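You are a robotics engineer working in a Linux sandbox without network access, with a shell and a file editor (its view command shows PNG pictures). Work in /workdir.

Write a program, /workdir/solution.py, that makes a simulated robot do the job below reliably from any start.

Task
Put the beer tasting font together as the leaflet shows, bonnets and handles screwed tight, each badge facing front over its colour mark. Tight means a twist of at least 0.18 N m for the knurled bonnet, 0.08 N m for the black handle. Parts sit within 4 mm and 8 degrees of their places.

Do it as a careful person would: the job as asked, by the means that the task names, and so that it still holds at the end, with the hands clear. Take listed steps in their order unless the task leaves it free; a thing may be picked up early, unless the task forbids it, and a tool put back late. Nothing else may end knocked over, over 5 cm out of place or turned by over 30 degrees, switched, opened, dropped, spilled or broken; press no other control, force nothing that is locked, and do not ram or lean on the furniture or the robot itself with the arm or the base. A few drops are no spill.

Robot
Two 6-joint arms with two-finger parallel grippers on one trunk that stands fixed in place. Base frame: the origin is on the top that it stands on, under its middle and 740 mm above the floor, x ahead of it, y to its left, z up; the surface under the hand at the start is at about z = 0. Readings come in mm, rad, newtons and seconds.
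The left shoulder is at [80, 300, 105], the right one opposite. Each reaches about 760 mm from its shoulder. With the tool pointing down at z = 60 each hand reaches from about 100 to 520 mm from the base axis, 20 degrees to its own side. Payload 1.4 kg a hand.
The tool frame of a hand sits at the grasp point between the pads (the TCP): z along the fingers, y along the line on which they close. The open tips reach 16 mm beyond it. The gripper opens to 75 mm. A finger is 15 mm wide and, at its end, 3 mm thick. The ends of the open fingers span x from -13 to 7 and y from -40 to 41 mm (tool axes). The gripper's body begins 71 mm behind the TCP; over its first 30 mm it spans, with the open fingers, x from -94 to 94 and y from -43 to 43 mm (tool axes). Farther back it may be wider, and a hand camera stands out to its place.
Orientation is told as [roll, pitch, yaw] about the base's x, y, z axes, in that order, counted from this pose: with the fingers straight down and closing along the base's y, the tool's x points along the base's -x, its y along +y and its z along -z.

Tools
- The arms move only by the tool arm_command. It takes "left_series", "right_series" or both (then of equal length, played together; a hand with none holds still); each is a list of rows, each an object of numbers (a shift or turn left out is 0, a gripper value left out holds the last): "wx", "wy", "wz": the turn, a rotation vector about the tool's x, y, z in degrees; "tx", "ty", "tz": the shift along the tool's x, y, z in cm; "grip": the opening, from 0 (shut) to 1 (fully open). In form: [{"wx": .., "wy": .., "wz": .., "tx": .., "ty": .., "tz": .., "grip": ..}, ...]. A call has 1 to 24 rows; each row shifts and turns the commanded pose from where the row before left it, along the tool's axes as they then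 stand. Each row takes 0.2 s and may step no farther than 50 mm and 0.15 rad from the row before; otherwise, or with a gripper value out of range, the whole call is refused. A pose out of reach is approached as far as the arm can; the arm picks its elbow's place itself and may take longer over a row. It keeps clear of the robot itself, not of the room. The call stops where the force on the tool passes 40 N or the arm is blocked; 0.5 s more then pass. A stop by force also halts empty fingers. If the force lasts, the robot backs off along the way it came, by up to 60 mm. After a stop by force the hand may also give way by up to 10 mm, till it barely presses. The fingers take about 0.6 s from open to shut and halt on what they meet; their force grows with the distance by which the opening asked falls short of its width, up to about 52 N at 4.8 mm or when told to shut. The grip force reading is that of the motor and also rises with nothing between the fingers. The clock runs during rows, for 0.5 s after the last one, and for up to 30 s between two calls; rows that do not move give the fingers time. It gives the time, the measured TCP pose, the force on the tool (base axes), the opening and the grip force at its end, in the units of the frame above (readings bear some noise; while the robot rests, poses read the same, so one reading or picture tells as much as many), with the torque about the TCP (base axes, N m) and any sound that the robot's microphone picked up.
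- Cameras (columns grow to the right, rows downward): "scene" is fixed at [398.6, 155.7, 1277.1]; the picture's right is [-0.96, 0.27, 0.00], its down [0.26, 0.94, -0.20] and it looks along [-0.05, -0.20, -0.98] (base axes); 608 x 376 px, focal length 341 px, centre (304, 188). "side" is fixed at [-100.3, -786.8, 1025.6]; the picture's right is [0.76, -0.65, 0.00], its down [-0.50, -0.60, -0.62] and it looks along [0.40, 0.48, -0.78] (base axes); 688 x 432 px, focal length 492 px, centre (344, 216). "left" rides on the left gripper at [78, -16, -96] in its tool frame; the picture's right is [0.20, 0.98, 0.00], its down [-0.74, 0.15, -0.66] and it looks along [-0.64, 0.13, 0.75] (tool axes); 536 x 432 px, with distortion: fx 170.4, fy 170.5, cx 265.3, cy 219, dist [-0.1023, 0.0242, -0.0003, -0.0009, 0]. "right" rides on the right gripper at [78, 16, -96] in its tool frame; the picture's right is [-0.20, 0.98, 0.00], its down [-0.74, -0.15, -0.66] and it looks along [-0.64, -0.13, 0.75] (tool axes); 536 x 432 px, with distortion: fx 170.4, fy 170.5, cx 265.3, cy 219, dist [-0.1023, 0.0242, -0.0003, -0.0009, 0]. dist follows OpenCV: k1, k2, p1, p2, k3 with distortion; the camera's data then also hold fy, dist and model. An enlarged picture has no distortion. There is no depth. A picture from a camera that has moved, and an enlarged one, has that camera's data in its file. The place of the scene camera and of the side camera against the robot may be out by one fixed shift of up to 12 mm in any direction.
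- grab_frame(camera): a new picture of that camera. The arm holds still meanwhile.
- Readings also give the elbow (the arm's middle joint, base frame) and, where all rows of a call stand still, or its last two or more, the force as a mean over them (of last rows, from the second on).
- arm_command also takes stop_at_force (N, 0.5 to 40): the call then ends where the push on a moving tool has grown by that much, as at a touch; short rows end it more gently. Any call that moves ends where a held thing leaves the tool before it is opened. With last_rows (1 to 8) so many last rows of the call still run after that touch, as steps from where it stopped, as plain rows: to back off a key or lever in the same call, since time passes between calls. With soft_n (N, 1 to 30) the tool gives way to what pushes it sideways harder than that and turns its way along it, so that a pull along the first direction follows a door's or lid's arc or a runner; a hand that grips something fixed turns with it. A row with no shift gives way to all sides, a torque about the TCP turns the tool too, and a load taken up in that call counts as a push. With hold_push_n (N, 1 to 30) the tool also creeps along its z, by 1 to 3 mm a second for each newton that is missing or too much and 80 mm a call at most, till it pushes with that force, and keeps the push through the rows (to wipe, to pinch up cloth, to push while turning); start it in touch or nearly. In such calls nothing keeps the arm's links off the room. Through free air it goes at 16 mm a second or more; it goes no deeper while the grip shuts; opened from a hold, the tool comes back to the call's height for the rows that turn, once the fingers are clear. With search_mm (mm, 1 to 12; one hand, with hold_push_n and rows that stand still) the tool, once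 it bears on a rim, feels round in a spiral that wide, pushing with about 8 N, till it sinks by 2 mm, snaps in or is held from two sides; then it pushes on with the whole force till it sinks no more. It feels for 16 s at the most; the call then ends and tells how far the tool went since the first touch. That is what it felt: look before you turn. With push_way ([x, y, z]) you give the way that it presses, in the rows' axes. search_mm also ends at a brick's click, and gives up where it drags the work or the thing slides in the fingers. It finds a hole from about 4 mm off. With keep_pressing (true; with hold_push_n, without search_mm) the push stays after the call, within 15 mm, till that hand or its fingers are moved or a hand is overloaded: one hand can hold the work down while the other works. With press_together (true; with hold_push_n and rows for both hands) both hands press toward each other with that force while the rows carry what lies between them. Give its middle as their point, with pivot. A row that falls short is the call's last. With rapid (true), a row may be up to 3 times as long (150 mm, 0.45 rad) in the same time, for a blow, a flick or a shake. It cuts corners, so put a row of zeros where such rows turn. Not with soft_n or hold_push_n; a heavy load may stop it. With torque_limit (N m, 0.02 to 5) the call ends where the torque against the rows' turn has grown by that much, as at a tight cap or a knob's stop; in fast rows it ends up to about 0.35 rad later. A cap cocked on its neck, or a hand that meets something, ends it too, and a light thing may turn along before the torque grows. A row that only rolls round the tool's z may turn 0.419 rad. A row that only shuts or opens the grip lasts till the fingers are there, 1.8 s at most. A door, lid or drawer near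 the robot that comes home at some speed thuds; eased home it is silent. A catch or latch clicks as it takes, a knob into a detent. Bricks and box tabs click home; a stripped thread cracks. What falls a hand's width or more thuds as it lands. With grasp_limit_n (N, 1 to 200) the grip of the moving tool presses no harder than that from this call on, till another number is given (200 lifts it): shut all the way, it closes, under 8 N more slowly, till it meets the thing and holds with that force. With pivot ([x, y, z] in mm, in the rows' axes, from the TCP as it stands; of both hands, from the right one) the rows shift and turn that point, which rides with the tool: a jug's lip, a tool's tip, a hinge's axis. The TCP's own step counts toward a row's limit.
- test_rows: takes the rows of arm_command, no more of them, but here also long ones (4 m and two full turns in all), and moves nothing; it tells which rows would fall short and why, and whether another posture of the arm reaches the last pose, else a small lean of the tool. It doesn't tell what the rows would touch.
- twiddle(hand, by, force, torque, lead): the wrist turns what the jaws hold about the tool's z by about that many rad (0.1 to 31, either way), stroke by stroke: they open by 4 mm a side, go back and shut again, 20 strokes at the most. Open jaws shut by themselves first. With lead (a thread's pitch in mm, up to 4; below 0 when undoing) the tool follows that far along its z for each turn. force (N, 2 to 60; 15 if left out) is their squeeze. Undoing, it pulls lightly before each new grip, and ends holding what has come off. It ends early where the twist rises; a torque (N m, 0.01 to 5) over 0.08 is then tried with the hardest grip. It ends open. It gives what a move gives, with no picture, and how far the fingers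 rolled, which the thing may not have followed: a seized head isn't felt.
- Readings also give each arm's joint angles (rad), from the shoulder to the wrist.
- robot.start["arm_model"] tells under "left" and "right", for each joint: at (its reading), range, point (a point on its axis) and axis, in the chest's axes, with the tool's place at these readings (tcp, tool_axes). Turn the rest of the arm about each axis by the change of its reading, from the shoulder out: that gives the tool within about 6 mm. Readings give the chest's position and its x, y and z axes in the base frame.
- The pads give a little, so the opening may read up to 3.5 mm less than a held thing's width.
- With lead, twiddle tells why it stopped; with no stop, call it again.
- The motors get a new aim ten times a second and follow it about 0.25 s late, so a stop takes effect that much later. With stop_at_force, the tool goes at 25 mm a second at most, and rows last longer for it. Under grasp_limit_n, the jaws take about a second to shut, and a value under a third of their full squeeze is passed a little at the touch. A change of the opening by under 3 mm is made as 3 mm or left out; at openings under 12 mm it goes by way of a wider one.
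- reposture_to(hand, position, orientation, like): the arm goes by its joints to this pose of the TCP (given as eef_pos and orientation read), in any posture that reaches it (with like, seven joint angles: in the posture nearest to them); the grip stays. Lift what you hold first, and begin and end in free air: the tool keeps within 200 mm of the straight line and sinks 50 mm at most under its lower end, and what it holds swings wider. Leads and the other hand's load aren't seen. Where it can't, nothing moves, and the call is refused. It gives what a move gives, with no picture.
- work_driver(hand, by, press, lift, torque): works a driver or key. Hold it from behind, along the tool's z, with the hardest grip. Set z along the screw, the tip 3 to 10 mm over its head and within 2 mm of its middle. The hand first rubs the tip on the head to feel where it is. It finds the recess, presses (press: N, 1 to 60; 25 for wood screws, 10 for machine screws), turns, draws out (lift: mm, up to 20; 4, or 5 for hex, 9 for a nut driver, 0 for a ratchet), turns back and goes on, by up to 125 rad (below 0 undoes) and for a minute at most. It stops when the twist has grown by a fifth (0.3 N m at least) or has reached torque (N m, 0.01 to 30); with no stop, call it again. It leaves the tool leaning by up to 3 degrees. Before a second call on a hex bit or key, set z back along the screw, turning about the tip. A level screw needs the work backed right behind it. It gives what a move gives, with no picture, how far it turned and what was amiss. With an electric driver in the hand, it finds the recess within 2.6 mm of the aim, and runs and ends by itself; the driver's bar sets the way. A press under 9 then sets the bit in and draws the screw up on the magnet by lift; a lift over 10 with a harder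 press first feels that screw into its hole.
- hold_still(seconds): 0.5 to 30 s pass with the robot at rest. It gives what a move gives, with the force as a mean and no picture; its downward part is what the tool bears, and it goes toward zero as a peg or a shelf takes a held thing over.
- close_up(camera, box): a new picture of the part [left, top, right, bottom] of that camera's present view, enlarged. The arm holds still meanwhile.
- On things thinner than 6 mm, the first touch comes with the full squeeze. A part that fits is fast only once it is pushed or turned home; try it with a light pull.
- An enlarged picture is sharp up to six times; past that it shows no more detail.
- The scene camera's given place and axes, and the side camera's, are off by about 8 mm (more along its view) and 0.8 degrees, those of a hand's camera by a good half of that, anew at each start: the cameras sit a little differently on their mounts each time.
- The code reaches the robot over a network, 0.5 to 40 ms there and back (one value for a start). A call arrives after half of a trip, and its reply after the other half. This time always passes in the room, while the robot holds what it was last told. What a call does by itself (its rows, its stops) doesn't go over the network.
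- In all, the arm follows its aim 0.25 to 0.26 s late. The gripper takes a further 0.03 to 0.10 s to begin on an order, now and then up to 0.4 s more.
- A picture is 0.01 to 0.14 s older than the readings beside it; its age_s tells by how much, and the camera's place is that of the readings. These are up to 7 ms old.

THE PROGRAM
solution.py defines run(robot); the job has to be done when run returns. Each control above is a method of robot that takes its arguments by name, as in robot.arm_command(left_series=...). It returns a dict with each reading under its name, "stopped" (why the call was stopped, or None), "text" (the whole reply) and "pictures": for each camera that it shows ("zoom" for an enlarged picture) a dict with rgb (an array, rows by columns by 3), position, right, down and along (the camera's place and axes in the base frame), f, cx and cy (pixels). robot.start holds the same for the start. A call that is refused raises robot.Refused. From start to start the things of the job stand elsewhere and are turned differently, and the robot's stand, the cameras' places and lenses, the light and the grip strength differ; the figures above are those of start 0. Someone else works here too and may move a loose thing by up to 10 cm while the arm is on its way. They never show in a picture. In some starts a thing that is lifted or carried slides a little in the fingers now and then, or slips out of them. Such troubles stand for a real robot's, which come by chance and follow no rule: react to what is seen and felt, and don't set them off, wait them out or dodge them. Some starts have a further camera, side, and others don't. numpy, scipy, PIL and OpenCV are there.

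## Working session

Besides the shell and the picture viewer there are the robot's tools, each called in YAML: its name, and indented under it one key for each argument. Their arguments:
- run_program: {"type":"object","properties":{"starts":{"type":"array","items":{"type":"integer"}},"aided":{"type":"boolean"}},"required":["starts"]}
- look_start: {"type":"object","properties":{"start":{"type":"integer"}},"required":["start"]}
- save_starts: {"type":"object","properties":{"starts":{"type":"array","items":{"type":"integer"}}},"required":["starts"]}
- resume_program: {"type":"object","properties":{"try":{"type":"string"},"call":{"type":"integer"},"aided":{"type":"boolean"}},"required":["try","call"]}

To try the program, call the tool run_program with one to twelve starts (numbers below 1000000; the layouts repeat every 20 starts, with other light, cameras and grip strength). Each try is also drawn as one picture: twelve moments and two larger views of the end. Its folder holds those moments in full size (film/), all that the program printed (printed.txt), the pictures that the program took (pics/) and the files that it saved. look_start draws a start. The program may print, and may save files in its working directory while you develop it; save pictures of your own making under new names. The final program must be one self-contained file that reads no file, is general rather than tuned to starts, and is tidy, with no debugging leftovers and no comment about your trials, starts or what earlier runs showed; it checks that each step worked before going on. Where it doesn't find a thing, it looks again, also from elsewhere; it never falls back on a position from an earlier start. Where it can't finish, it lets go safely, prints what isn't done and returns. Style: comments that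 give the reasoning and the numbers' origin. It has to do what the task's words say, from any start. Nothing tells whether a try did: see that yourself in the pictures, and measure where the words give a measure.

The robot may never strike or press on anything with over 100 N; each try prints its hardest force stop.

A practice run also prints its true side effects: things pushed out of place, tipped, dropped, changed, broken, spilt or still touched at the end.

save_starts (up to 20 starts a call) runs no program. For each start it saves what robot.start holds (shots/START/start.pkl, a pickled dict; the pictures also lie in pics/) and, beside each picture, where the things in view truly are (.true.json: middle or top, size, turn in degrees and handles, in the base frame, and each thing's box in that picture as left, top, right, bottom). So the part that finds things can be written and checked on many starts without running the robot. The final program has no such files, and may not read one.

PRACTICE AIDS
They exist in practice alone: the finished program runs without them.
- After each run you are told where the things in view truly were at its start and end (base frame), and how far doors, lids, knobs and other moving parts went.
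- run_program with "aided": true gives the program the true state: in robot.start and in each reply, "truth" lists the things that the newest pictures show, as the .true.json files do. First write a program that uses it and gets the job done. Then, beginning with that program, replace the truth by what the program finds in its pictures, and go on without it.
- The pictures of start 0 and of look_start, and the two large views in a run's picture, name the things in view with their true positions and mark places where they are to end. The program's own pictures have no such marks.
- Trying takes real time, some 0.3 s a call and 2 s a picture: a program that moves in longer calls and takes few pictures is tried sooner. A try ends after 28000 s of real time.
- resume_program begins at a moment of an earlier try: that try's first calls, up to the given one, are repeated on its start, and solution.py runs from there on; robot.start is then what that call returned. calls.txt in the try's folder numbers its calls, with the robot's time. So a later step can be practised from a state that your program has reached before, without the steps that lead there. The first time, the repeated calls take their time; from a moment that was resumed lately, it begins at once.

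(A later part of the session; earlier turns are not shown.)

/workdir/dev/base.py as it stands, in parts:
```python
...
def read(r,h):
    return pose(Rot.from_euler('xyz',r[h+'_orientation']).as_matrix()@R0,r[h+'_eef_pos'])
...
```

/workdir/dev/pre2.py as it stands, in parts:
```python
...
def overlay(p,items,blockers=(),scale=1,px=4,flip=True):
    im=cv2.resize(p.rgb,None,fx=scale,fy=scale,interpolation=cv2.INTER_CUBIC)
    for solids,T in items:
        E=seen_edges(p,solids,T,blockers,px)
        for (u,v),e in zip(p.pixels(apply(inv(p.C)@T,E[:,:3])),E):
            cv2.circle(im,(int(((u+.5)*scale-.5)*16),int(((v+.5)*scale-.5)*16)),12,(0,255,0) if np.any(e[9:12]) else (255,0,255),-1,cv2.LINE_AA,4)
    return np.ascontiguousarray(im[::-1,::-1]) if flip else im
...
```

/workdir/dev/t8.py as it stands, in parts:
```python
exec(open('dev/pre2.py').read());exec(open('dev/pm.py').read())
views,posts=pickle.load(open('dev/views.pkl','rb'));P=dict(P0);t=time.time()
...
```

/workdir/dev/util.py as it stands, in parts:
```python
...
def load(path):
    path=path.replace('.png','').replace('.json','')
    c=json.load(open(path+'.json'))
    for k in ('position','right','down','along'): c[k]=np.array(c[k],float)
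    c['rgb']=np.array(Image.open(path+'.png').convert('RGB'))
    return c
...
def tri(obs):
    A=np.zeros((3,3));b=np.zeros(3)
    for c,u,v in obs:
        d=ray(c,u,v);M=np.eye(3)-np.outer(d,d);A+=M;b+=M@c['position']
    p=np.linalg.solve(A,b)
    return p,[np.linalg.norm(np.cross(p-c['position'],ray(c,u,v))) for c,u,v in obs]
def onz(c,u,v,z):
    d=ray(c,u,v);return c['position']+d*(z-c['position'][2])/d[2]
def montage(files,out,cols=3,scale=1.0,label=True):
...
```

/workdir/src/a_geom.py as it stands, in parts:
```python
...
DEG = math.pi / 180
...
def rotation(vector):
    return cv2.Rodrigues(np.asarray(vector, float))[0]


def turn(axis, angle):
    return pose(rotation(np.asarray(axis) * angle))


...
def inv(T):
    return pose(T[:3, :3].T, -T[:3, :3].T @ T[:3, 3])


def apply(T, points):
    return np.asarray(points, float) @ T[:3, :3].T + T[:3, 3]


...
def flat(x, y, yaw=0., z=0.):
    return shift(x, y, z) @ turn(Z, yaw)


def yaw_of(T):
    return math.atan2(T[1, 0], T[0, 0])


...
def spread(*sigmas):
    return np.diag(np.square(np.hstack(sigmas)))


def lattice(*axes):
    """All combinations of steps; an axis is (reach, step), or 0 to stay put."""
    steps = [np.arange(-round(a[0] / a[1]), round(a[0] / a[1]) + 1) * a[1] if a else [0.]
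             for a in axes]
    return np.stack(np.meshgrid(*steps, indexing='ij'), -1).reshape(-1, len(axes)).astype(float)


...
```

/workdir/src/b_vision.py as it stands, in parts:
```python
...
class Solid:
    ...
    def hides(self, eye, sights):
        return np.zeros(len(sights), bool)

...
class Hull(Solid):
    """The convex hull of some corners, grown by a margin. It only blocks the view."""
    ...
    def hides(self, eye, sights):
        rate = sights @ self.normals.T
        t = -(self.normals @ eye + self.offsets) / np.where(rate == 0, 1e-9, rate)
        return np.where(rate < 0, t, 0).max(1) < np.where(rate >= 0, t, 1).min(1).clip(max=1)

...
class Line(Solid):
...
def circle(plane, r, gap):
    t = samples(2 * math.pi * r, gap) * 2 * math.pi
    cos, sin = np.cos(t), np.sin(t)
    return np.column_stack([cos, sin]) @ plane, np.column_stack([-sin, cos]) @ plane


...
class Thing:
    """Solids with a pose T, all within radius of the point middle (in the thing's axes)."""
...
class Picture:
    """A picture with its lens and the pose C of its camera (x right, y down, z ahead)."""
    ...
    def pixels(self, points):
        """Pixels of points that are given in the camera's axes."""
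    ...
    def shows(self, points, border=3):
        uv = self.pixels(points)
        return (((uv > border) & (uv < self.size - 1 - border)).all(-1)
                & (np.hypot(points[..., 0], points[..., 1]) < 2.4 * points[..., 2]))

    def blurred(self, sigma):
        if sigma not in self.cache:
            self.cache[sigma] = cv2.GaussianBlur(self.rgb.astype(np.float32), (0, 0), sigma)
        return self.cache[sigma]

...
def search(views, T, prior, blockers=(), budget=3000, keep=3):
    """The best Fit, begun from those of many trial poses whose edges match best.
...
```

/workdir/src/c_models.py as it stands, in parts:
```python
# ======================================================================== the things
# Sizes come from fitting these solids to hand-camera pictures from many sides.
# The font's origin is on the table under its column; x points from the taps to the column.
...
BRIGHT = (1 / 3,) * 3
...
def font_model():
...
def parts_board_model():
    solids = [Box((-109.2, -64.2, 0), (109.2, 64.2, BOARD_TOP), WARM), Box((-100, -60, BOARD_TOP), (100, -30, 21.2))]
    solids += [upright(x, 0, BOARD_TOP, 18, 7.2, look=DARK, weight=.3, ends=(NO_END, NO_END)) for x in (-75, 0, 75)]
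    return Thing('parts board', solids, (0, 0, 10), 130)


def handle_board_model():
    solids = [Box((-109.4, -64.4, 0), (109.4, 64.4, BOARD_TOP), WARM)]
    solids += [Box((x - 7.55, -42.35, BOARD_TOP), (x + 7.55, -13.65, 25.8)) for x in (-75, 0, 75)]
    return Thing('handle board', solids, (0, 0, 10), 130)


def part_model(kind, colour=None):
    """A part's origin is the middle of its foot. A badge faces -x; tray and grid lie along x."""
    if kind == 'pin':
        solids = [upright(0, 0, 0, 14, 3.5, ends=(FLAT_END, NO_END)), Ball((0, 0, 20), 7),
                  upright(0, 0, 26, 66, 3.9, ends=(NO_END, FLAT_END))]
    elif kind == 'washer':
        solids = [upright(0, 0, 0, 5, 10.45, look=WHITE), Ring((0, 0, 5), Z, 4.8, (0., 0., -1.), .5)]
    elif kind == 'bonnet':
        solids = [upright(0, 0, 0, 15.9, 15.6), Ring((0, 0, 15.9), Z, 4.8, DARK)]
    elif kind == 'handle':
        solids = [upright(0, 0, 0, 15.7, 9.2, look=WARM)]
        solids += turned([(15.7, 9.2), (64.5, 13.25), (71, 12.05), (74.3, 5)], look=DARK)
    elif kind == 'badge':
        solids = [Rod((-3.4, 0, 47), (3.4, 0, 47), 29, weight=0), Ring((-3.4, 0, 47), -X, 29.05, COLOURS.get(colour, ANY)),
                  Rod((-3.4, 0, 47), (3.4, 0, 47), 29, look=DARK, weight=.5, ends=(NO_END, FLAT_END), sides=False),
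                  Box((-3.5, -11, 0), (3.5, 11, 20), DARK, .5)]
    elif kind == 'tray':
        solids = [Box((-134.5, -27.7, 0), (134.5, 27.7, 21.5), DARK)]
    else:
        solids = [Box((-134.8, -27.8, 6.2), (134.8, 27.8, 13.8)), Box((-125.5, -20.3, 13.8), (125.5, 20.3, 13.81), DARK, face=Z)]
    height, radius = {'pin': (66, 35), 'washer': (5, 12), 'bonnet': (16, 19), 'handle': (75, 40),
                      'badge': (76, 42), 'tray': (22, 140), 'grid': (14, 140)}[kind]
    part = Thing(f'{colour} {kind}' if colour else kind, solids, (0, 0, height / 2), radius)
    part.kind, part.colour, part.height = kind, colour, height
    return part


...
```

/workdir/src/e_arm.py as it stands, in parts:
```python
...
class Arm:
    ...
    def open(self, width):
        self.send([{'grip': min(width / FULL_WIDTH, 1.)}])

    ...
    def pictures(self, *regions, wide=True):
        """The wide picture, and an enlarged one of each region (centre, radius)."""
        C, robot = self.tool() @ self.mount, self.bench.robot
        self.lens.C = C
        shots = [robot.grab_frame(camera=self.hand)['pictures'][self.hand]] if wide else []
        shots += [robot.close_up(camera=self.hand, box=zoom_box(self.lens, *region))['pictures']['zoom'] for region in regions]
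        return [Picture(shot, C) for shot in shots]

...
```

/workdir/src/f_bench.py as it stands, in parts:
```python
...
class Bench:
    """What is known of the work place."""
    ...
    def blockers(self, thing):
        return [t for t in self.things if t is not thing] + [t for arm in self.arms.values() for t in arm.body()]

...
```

View /tmp/a.png

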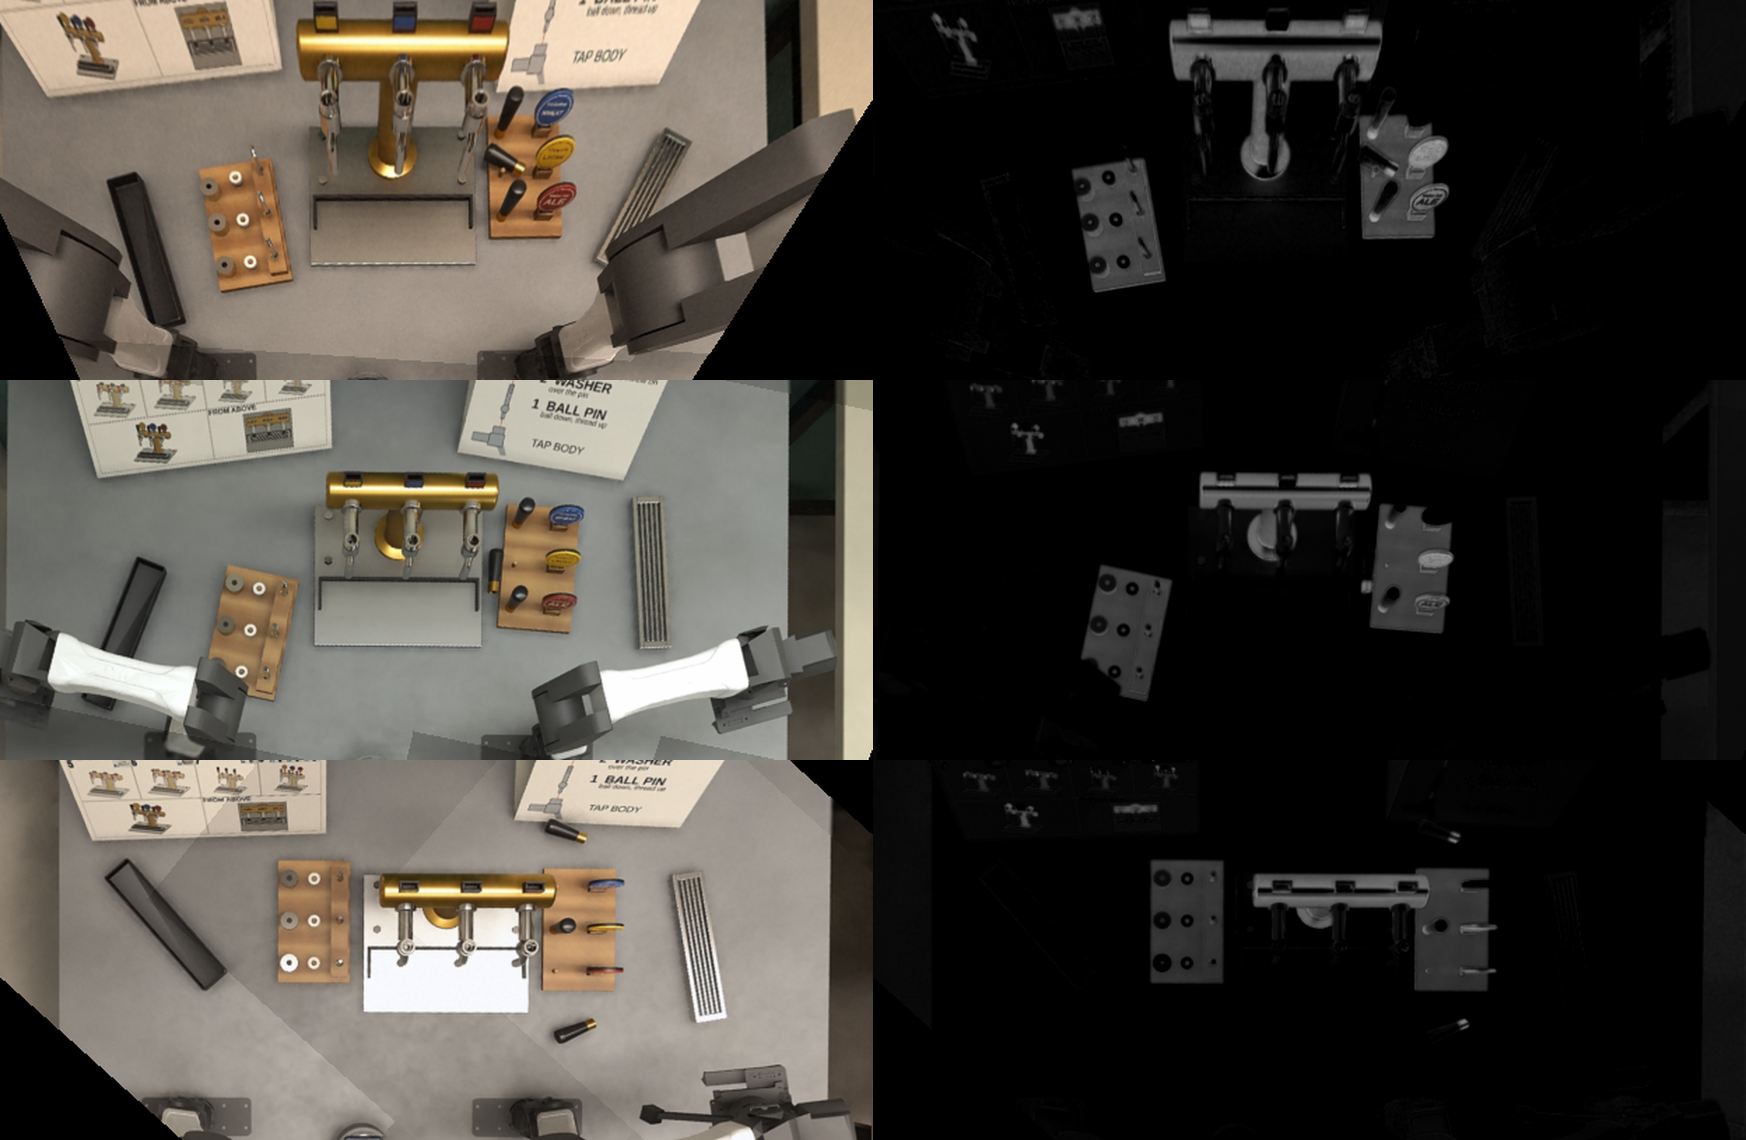

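```bash
cd /workdir; cat > src/g_find.py <<'E'


# ======================================================================== finding things

class TopView:
    """Pictures from one camera laid onto the level plane at height z, in cells of CELL mm.
    Colours are relative to the table's, which fills most of the area that the arms reach."""

    CELL, CORNER, SIZE = 2.5, np.array([40., -900.]), (272, 624)

    def __init__(self, pictures, z, blockers):
        cells = self.CORNER + self.CELL * np.indices(self.SIZE).transpose(1, 2, 0)
        points, eye = np.dstack([cells, np.full(self.SIZE, z)]), pictures[0].C[:3, 3]
        self.rgb, self.seen = np.zeros(points.shape, np.float32), np.zeros(self.SIZE, bool)
        for picture in pictures:
            local = apply(inv(picture.C), points)
            shown = picture.shows(local)
            image = picture.blurred(.7)
            layer = cv2.remap(image, picture.pixels(local).astype(np.float32), None, cv2.INTER_LINEAR)
            both = shown & self.seen
            gain = np.median((self.rgb[both] + 1) / (layer[both] + 1), axis=0) if both.any() else 1
            self.rgb[shown], self.seen = (layer * gain)[shown], self.seen | shown
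        sights = (points[::2, ::2] - eye).reshape(-1, 3)
        hidden = np.any([thing.hides(eye, sights) for thing in blockers], 0).reshape(-1, self.SIZE[1] // 2)
        self.seen &= cv2.dilate(np.kron(hidden, np.ones((2, 2))), np.ones((3, 3))) == 0
        self.rgb /= np.median(self.rgb[self.seen], axis=0)

    def warmth(self):
        return (self.rgb[..., 0] - self.rgb[..., 2]) / (self.rgb.sum(2) + .5)

    def darkness(self):
        return -np.log(self.rgb.max(2).clip(.25, 1.1))

    def stripes(self):
        grey = np.log(self.rgb.mean(2) + .2)
        return np.abs(grey - cv2.GaussianBlur(grey, (0, 0), 1.5))

    def patches(self, feature, length, width, count):
        """Level poses of the rectangles in which the feature most exceeds that all round them."""
        step = min(.3, .35 * width / length, 20 / length)
        yaws = np.linspace(0, math.pi, round(math.pi / step), endpoint=False)
        offsets = lattice(*[(math.hypot(length, width) / 2 + 12, self.CELL)] * 2)
        side, scores = math.isqrt(len(offsets)), []
        layers = np.dstack([feature * self.seen, self.seen]).astype(np.float32)
        for yaw in yaws:
            beyond = (np.abs(offsets @ rotation(yaw * Z)[:2, :2]) - [length / 2, width / 2]).max(1).reshape(side, side)
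            inner, outer = (cv2.filter2D(layers, -1, mask / mask.sum(), borderType=cv2.BORDER_CONSTANT)
                            for mask in (beyond < 0, (beyond > 2) & (beyond < 12)))
            scores.append((inner[..., 0] / (inner[..., 1] + .1) - outer[..., 0] / (outer[..., 1] + .01))
                          * np.sqrt(outer[..., 1].clip(0)))
        best, turned_by, found = np.max(scores, 0), yaws[np.argmax(scores, 0)], []
        for _ in range(count):
            cell = np.unravel_index(best.argmax(), self.SIZE)
            found.append(flat(*(self.CORNER + self.CELL * np.array(cell)), turned_by[cell]))
            cv2.circle(best, (int(cell[1]), int(cell[0])), round(.6 * max(width, length / 2) / self.CELL), -9, -1)
        return found


# What tells a thing from above: a feature, and the height, length and width of its patch.
SIGNS = {'font': (TopView.warmth, 170, 264, 53), 'parts board': (TopView.warmth, 10, 219, 129),
         'handle board': (TopView.warmth, 10, 219, 129), 'tray': (TopView.darkness, 20, 269, 55),
         'grid': (TopView.stripes, 14, 270, 56), 'handle': (TopView.darkness, 16, 60, 24)}
E
cat > /tmp/t.py <<'E'
exec(open('dev/pre2.py').read())
class Rb: pass
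ims=[]
for k in range(20):
    r=Rb();r.start=pickle.load(open(f'shots/{k}/start.pkl','rb'));b=Bench(r)
    tr=json.load(open(f'shots/{k}/pics/000_scene.true.json'));tr=tr if isinstance(tr,list) else tr['things']
    p=Picture(r.start['pictures']['scene']);t0=time.time()
    font=font_model();f,z,l,w=SIGNS['font'];v=TopView([p],z,b.blockers(None));best=None;sc=[]
    for T in v.patches(f(v),l,w,2):
        T=T@turn(Z,-math.pi/2)
        fit=search([(p,font.solids)],T,spread(8,8,12,.012,.012,.04),b.blockers(None));sc.append(fit.score)
        if best is None or fit.hits>best.hits: best=fit
    font.T=flat(*best.T[:2,3],yaw_of(best.T));p.C=font.T@inv(best.T)@p.C;b.things.append(font)
    s=f'{k} font {font.T[:2,3].round()} {yaw_of(font.T)/DEG:.1f} {np.array(sc)}';items=[(font.solids,font.T)]
    for th,n in ((parts_board_model(),2),(handle_board_model(),2),(part_model('tray'),3),(part_model('grid'),3)):
        f,z,l,w=SIGNS[th.name];v=TopView([p],z,b.blockers(None));fits=[]
        for T in v.patches(f(v),l,w,n):
            for yaw in ((0,math.pi) if 'board' in th.name else (0,)):
                fits.append(search([(p,th.solids)],T@turn(Z,yaw),spread(8,8,2,.004,.004,.05),b.blockers(None),keep=2))
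        best=max(fits,key=lambda f:f.hits*f.score);th.T=best.T;b.things.append(th);items.append((th.solids,th.T))
        s+=f' | {th.name[:4]} {np.array([f.score for f in fits])}'
    print(s,f'{time.time()-t0:.0f}s')
    ims.append(overlay(p,items,flip=False))
montage(ims,'/tmp/a.png',4,.78)
E
python /tmp/t.py
```

```text
0 font [ 442. -125.] -0.9 [0.44 0.37] | part [0.74 0.55 0.82 0.59] | hand [0.89 0.78 0.38 0.33] | tray [0.24 0.24 0.22] | grid [0.   0.03 0.07] 9s
1 font [ 427. -139.] -1.3 [0.62 0.37] | part [0.78 0.65 0.76 0.57] | hand [0.84 0.85 0.29 0.31] | tray [0.8  0.44 0.28] | grid [0.01 0.05 0.09] 10s
2 font [ 408. -250.] -0.7 [0.67 0.35] | part [0.65 0.85 0.47 0.44] | hand [0.8  0.82 0.54 0.59] | tray [0.92 0.47 0.25] | grid [0.03 0.07 0.15] 9s
3 font [ 421. -143.] -0.4 [0.66 0.16] | part [0.76 0.68 0.38 0.44] | hand [0.42 0.53 0.26 0.19] | tray [0.69 0.5  0.57] | grid [0.03 0.03 0.04] 10s
4 font [ 438. -167.] -1.9 [0.46 0.25] | part [0.48 0.64 0.28 0.3 ] | hand [0.2  0.21 0.36 0.34] | tray [0.2  0.2  0.18] | grid [0.07 0.29 0.25] 10s
5 font [ 468. -143.] -0.4 [0.67 0.39] | part [0.84 0.66 0.69 0.59] | hand [0.49 0.62 0.16 0.29] | tray [0.31 0.79 0.3 ] | grid [0.63 0.43 0.12] 10s
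6 font [378. -94.] 1.1 [0.45 0.44] | part [0.51 0.56 0.52 0.5 ] | hand [0.58 0.57 0.25 0.3 ] | tray [0.22 0.28 0.25] | grid [0.09 0.14 0.03] 9s
7 font [365. -88.] 0.5 [0.67 0.44] | part [0.6  0.74 0.42 0.53] | hand [0.54 0.48 0.21 0.16] | tray [0.66 0.61 0.56] | grid [0.26 0.21 0.4 ] 11s
8 font [436. -45.] -0.4 [0.61 0.29] | part [0.74 0.63 0.46 0.46] | hand [0.47 0.43 0.21 0.3 ] | tray [0.25 0.31 0.37] | grid [0.03 0.03 0.2 ] 11s
9 font [ 409. -162.] 0.7 [0.62 0.26] | part [0.76 0.63 0.65 0.62] | hand [0.79 0.71 0.17 0.22] | tray [0.17 0.16 0.16] | grid [0.36 0.48 0.19] 10s
10 font [396. -79.] -0.8 [0.37 0.29] | part [0.66 0.55 0.49 0.41] | hand [0.61 0.48 0.19 0.2 ] | tray [0.6  0.29 0.29] | grid [0.04 0.21 0.11] 11s
11 font [387. -67.] -0.3 [0.7  0.15] | part [0.75 0.65 0.57 0.49] | hand [0.66 0.64 0.7  0.56] | tray [0.43 0.39 0.36] | grid [0.1  0.08 0.14] 11s
12 font [ 448. -147.] -0.3 [0.6 0.3] | part [0.74 0.6  0.71 0.49] | hand [0.72 0.6  0.23 0.24] | tray [0.77 0.44 0.33] | grid [0. 0. 0.] 11s
13 font [439. -55.] -0.8 [0.72 0.33] | part [0.63 0.81 0.42 0.31] | hand [0.31 0.32 0.33 0.28] | tray [0.26 0.73 0.23] | grid [0.52 0.23 0.33] 11s
14 font [ 460. -140.] 0.0 [0.72 0.4 ] | part [0.83 0.69 0.74 0.58] | hand [0.87 0.75 0.31 0.34] | tray [0.23 0.23 0.21] | grid [0.05 0.02 0.12] 10s
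15 font [452. -12.] -0.7 [0.66 0.33] | part [0.7  0.58 0.8  0.63] | hand [0.85 0.67 0.22 0.29] | tray [0.5  0.36 0.22] | grid [0. 0. 0.] 10s
16 font [440. -55.] 0.8 [0.67 0.13] | part [0.71 0.66 0.37 0.47] | hand [0.65 0.61 0.47 0.66] | tray [0.54 0.46 0.43] | grid [0.   0.01 0.07] 11s
17 font [ 429. -142.] -0.7 [0.7  0.19] | part [0.74 0.59 0.55 0.5 ] | hand [0.66 0.56 0.3  0.32] | tray [0.76 0.48 0.36] | grid [0.12 0.08 0.05] 11s
18 font [335. -81.] -0.6 [0.47 0.23] | part [0.68 0.74 0.47 0.52] | hand [0.81 0.45 0.31 0.4 ] | tray [0.32 0.77 0.35] | grid [0.01 0.   0.01] 9s
19 font [ 430. -118.] 0.6 [0.56 0.3 ] | part [0.72 0.83 0.41 0.47] | hand [0.72 0.76 0.35 0.33] | tray [0.11 0.3  0.49] | grid [0. 0. 0.] 9s
```

View /tmp/a.png

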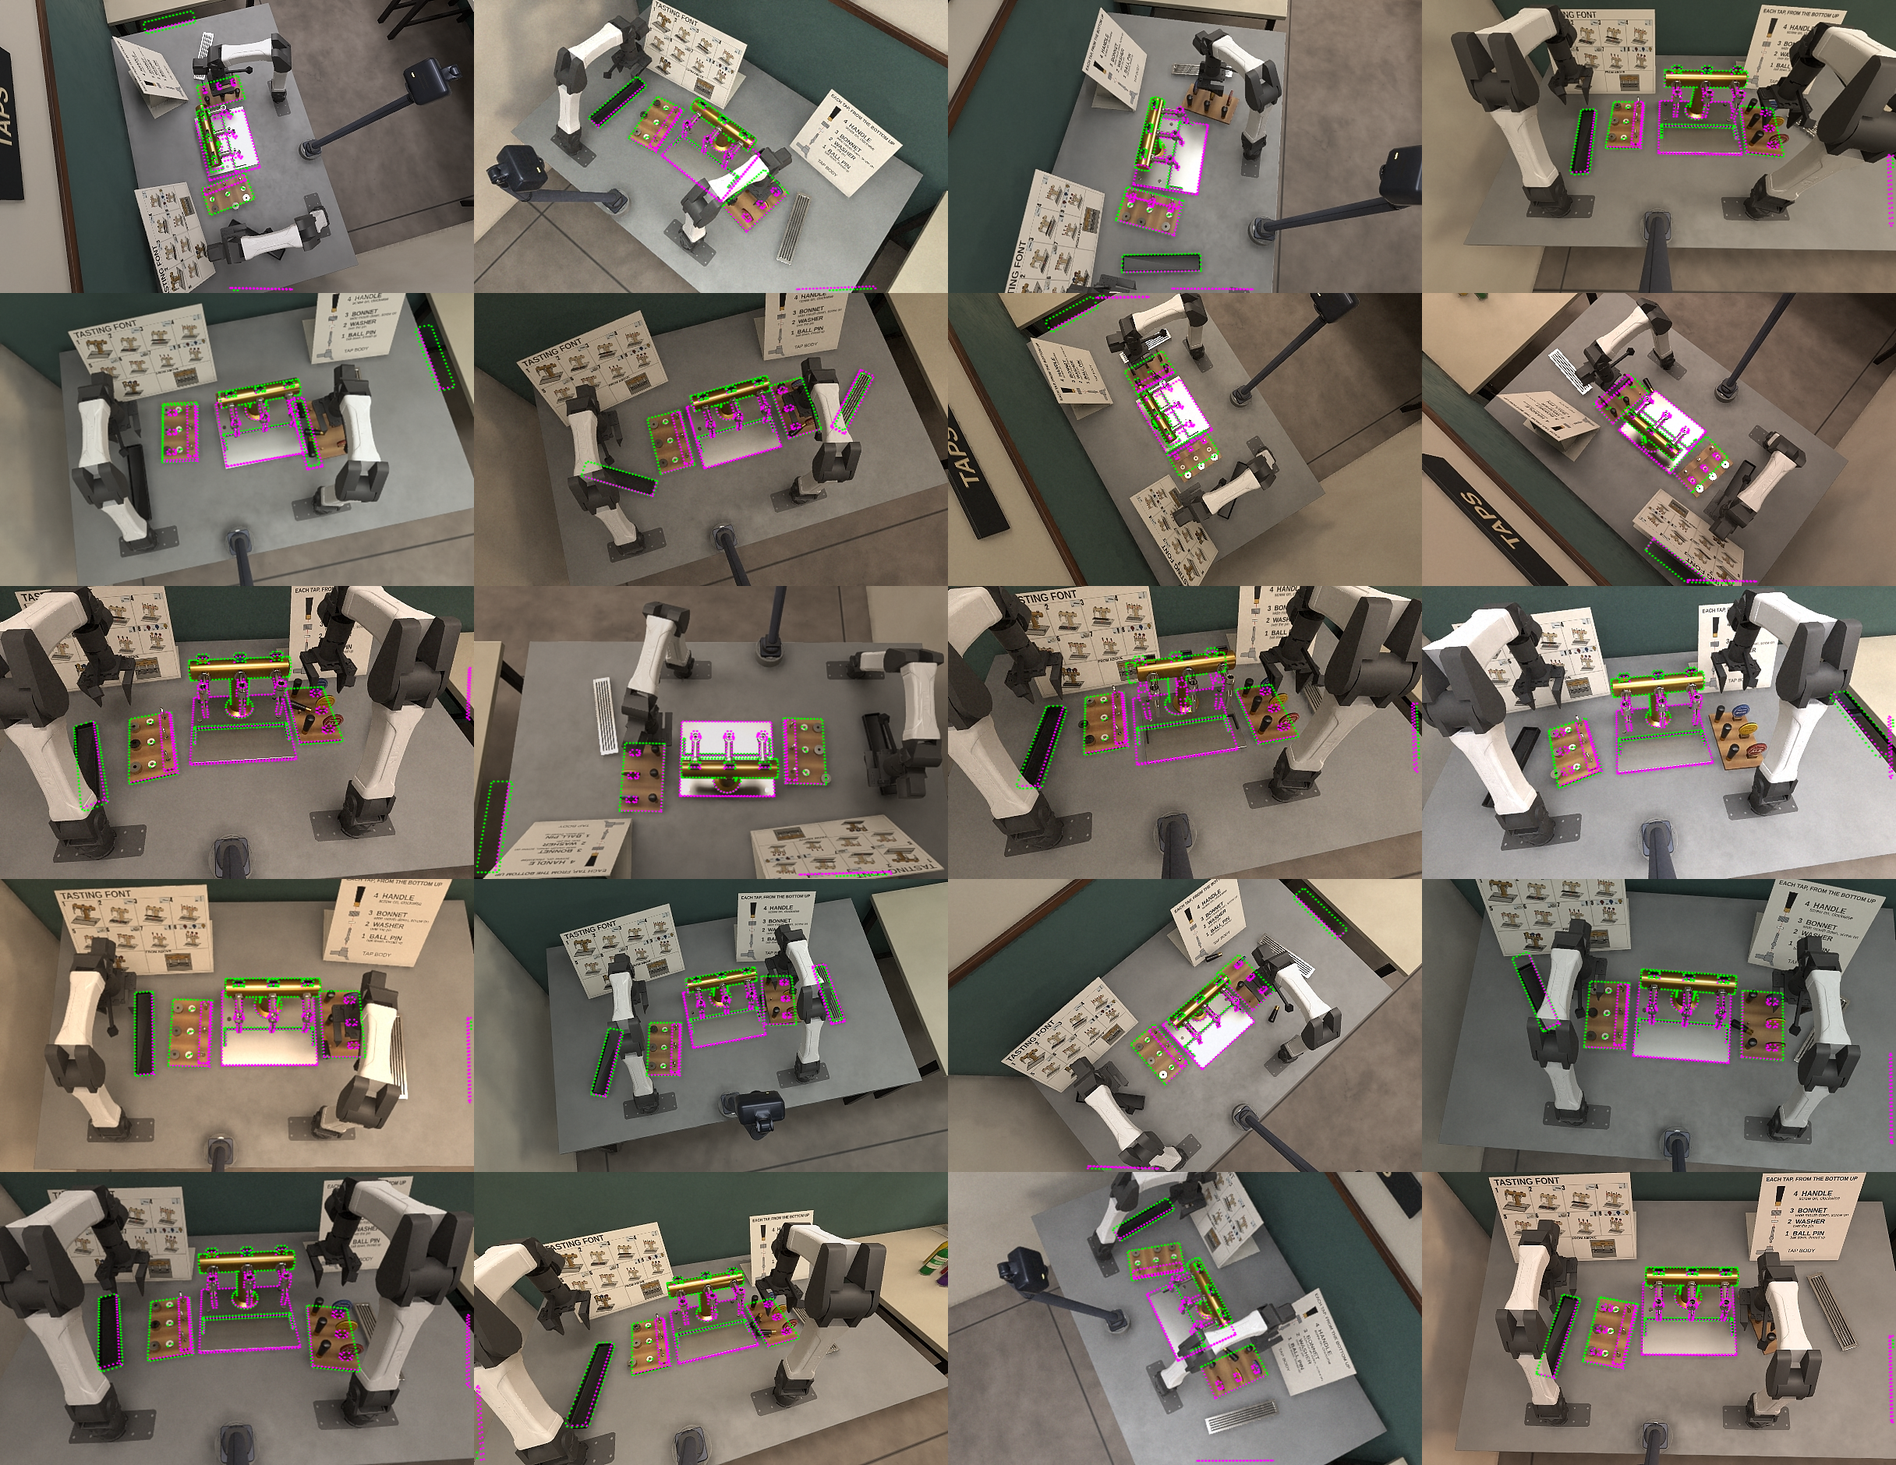

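```bash
cd /workdir; cat > /tmp/t.py <<'E'
exec(open('dev/pre2.py').read())
ims=[]
for k in (1,5):
    s=pickle.load(open(f'shots/{k}/start.pkl','rb'))['pictures'];print(list(s))
    for c in ('scene','side'):
        if c in s: ims.append(cv2.resize(s[c]['rgb'],None,fx=1,fy=1))
montage(ims,'/tmp/a.png',2,1.4)
print([i.shape for i in ims])
E
python /tmp/t.py
```

```text
['scene', 'right', 'left', 'side']
['scene', 'right', 'left', 'side']
[(376, 608, 3), (432, 688, 3), (376, 608, 3), (432, 688, 3)]
```

View /tmp/a.png

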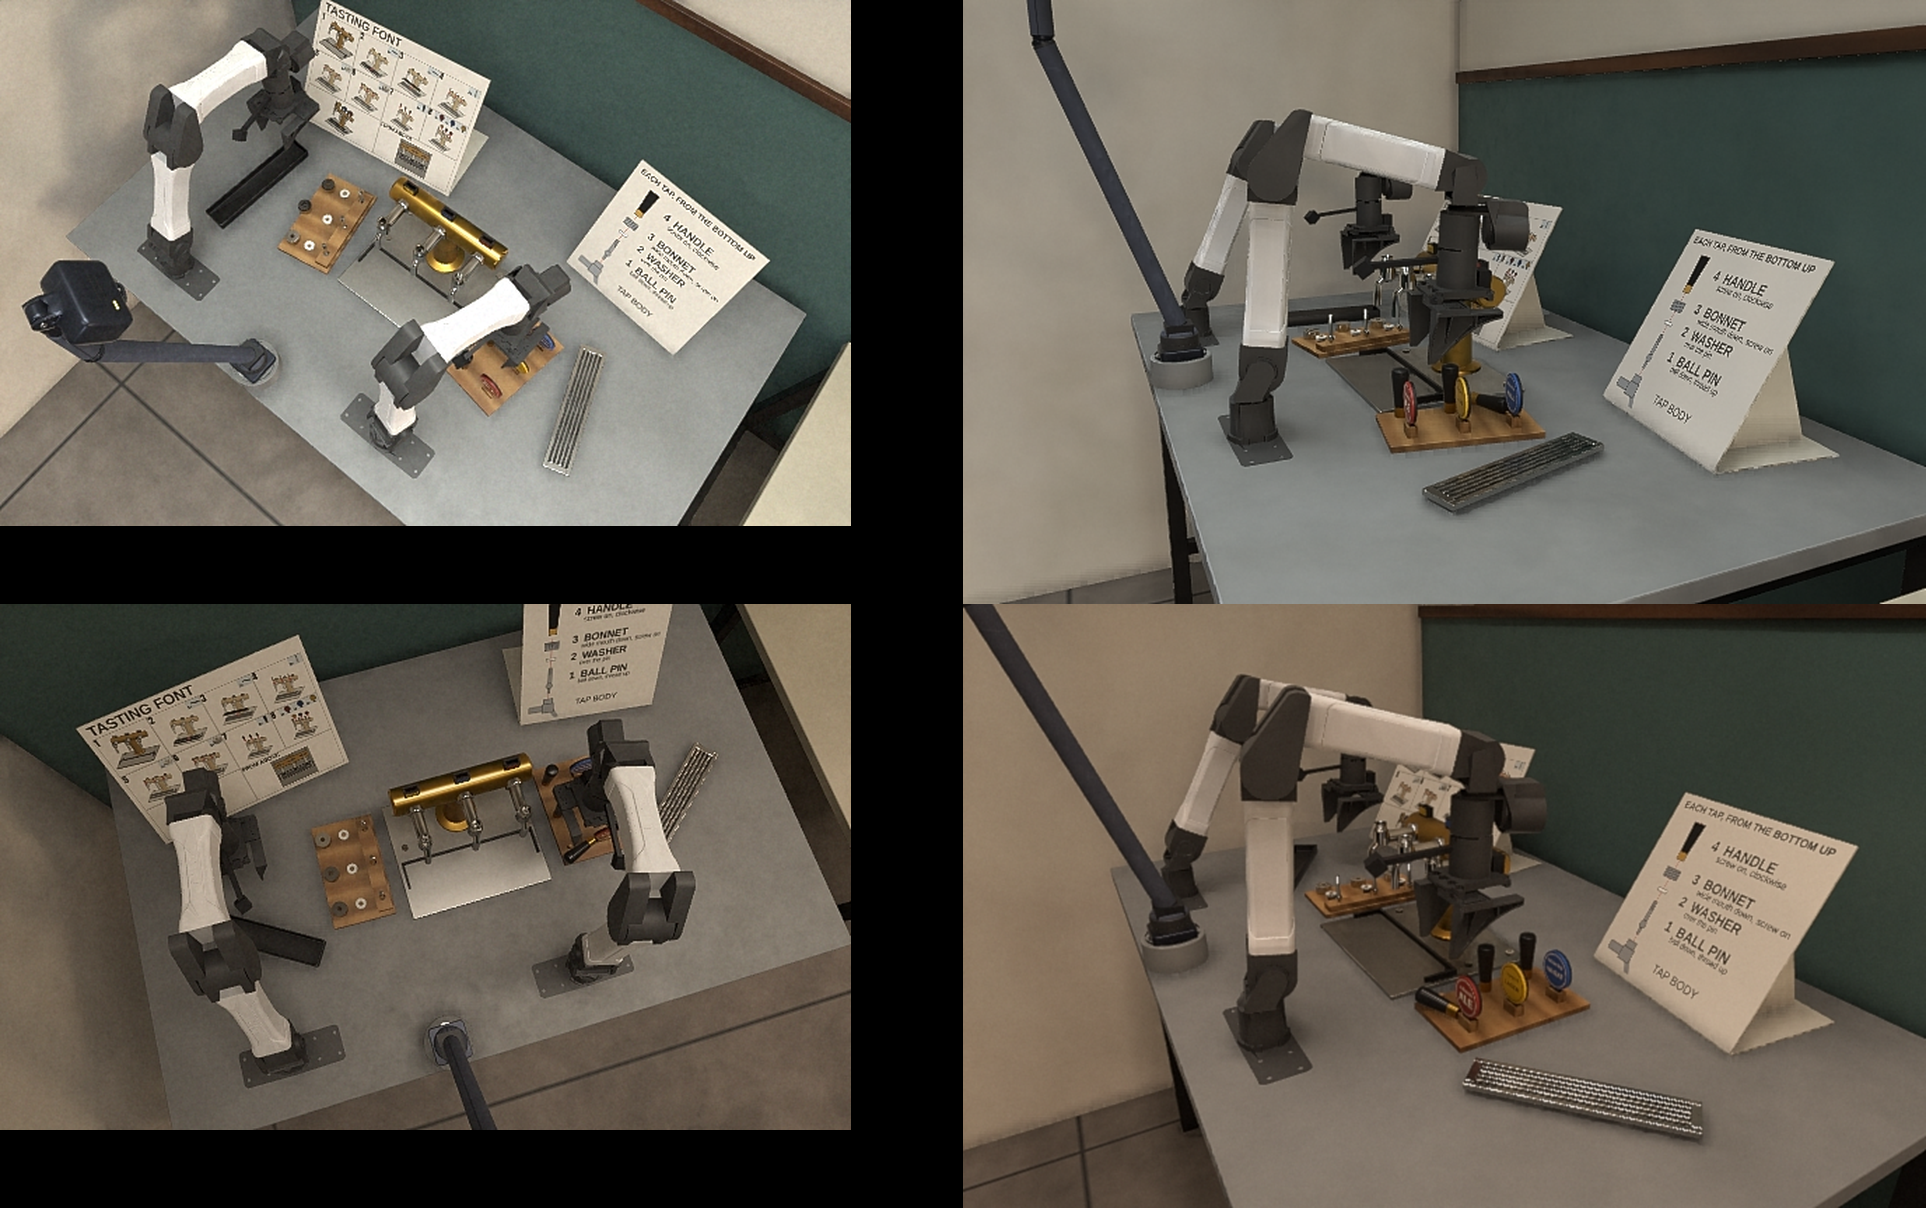

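```bash
cd /workdir; cat > /tmp/t.py <<'E'
exec(open('dev/pre2.py').read())
from util import tri,onz,ray
s=pickle.load(open(f'shots/1/start.pkl','rb'))['pictures']
for c in s.values():
    for k in ('position','right','down','along'): c[k]=np.array(c[k],float)
A=[(567,262),(673,353),(769,260),(642,160)];B=[(1604,398),(1716,472),(1833,262),(1695,230)]
P=np.array([tri([(s['scene'],a[0]/1.4,a[1]/1.4),(s['side'],(b[0]-963)/1.4,b[1]/1.4)])[0] for a,b in zip(A,B)]);print(P,np.linalg.norm(P-np.roll(P,1,0),axis=1))
s=pickle.load(open(f'shots/19/start.pkl','rb'))['pictures']
s=pickle.load(open(f'shots/5/start.pkl','rb'))['pictures']
for c in s.values():
    for k in ('position','right','down','along'): c[k]=np.array(c[k],float)
c=s['scene'];a=onz(c,165/1.4,(843-604)/1.4,0);b=onz(c,348/1.4,(760-604)/1.4,0);print(a,b,np.linalg.norm(a-b))
for z in (220,240,260,280,300):
    d=onz(c,77/1.4,(727-604)/1.4,z);e=onz(c,299/1.4,(635-604)/1.4,z);print(d,e,np.linalg.norm(d-e))
E
python /tmp/t.py
```

```text
[[ 585.08 -369.04   19.73]
 [ 549.18 -660.96   19.68]
 [ 691.12 -683.48  278.06]
 [ 728.94 -389.65  280.31]] [298.36 294.12 295.66 296.26]
[582.66 467.38   0.  ] [655.41  46.6    0.  ] 427.0154096363091
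[759.05 507.63 220.  ] [829.97  70.   220.  ] 443.3416876454511
[745.81 498.79 240.  ] [815.37  69.51 240.  ] 434.8761217175258
[732.57 489.95 260.  ] [800.78  69.03 260.  ] 426.41055578960044
[719.33 481.1  280.  ] [786.19  68.54 280.  ] 417.944989861675
[706.09 472.26 300.  ] [771.59  68.06 300.  ] 409.4794239337497
```

```bash
cd /workdir; python - <<'E'
import re
s=open('src/c_models.py').read()
s=s.replace('''def part_model(kind''','''def leaflet_model(width):
    """A card, 297 mm high, that leans back by 30 degrees on a stand. It faces -x."""
    corners = np.array([(0, 1, 0), (0, -1, 0), (148, -1, 257), (148, 1, 257)]) * [1, width / 2, 1]
    rim = [Line(a, b, (a + b) / 2 - corners.mean(0), BRIGHT) for a, b in zip(corners, np.roll(corners, 1, 0))]
    return Thing('leaflet', rim + [Hull(np.vstack([corners, corners[:2] + 200 * X]), -1)], (90, 0, 110), 290)


def part_model(kind''')
s=s.replace('''    return Thing('parts board', solids''','''    return Thing('parts board', solids''')
open('src/c_models.py','w').write(s)
s=open('src/g_find.py').read()
s=s.replace('''        self.rgb /= np.median(self.rgb[self.seen], axis=0)
''','''        self.rgb = np.where(self.seen[..., None], self.rgb / np.median(self.rgb[self.seen], axis=0), 1)
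''')
open('src/g_find.py','w').write(s)
E
cat > /tmp/t.py <<'E'
exec(open('dev/pre2.py').read())
class Rb: pass
ims=[]
for k in range(20):
    r=Rb();r.start=pickle.load(open(f'shots/{k}/start.pkl','rb'));b=Bench(r)
    p=Picture(r.start['pictures']['scene']);t0=time.time()
    s=f'{k}';items=[]
    for w in (420,297):
        th=leaflet_model(w);fits=[]
        for y in (-550,-300,-50,200,450):
            fits.append(search([(p,th.solids)],flat(570,y),spread(30,55,3,.005,.005,.1),b.blockers(None),keep=2))
        best=max(fits,key=lambda f:f.hits*f.score);th.T=best.T;b.things.append(th);items.append((th.solids,th.T))
        s+=f' | {best.T[:2,3].round()} {yaw_of(best.T)/DEG:.0f} {np.array([f.score for f in fits])}'
    print(s,f'{time.time()-t0:.0f}s')
    ims.append(overlay(p,items,flip=False))
montage(ims,'/tmp/a.png',5,.6)
E
python /tmp/t.py
```

```text
0 | [595. 211.] 3 [0.13 0.39 0.41 0.56 0.34] | [588. 284.] 2 [0.16 0.37 0.34 0.41 0.32] 1s
1 | [540. 160.] 4 [0.21 0.24 0.32 0.5  0.41] | [ 565. -518.] -3 [0.33 0.18 0.32 0.1  0.  ] 1s
2 | [ 542. -638.] 2 [0.54 0.37 0.37 0.48 0.21] | [561.  93.] 6 [0.61 0.04 0.65 0.32 0.3 ] 1s
3 | [552. 237.] 1 [0.33 0.28 0.26 0.75 0.45] | [552. 175.] 1 [0.31 0.19 0.14 0.67 0.19] 1s
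4 | [597. 166.] 2 [0.63 0.35 0.28 0.64 0.37] | [599. 105.] 2 [0.7  0.05 0.18 0.56 0.21] 1s
5 | [549. -52.] -0 [0.19 0.26 0.32 0.28 0.21] | [550. -49.] -0 [0.23 0.23 0.33 0.27 0.25] 1s
6 | [536. 346.] 1 [0.44 0.43 0.41 0.43 0.58] | [537. 283.] 1 [0.46 0.36 0.3  0.57 0.41] 1s
7 | [560. -89.] 0 [0.44 0.42 0.5  0.52 0.27] | [ 560. -522.] 0 [0.43 0.38 0.35 0.24 0.38] 1s
8 | [591. -81.] -1 [0.38 0.35 0.41 0.26 0.33] | [ 571. -380.] 3 [0.34 0.83 0.   0.22 0.25] 1s
9 | [543. 132.] 5 [0.48 0.17 0.36 0.54 0.33] | [ 540. -602.] 4 [0.67 0.08 0.83 0.   0.11] 1s
10 | [570. 164.] 1 [0.64 0.56 0.53 0.61 0.45] | [567. 439.] 0 [0.47 0.39 0.4  0.33 0.64] 1s
11 | [ 569. -100.] -0 [0.42 0.28 0.39 0.34 0.29] | [569. -55.] -0 [0.28 0.53 0.36 0.35 0.28] 1s
12 | [576. 242.] 2 [0.62 0.3  0.34 0.72 0.46] | [578. 181.] 2 [0.18 0.23 0.3  0.55 0.36] 1s
13 | [580. 276.] 5 [0.18 0.19 0.34 0.48 0.21] | [524. -80.] -0 [0.14 0.25 0.29 0.29 0.18] 1s
14 | [584. 285.] 2 [0.62 0.45 0.38 0.71 0.33] | [ 608. -412.] -3 [0.89 0.88 0.33 0.81 0.67] 1s
15 | [526.  21.] -1 [0.15 0.15 0.4  0.28 0.37] | [526. -42.] -1 [0.23 0.2  0.35 0.27 0.3 ] 1s
16 | [584. 351.] -0 [0.36 0.18 0.17 0.45 0.72] | [584. 290.] 0 [0.24 0.15 0.14 0.76 0.6 ] 1s
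17 | [ 576. -626.] -2 [0.71 0.2  0.28 0.28 0.35] | [ 579. -565.] -2 [0.91 0.09 0.19 0.39 0.39] 0s
18 | [548. 294.] -2 [0.13 0.14 0.12 0.51 0.3 ] | [ 569. -299.] -0 [0.15 0.18 0.08 0.02 0.  ] 1s
19 | [563. 267.] 2 [0.38 0.17 0.28 0.61 0.23] | [ 557. -476.] 1 [0.59 0.23 0.33 0.62 0.17] 1s
```

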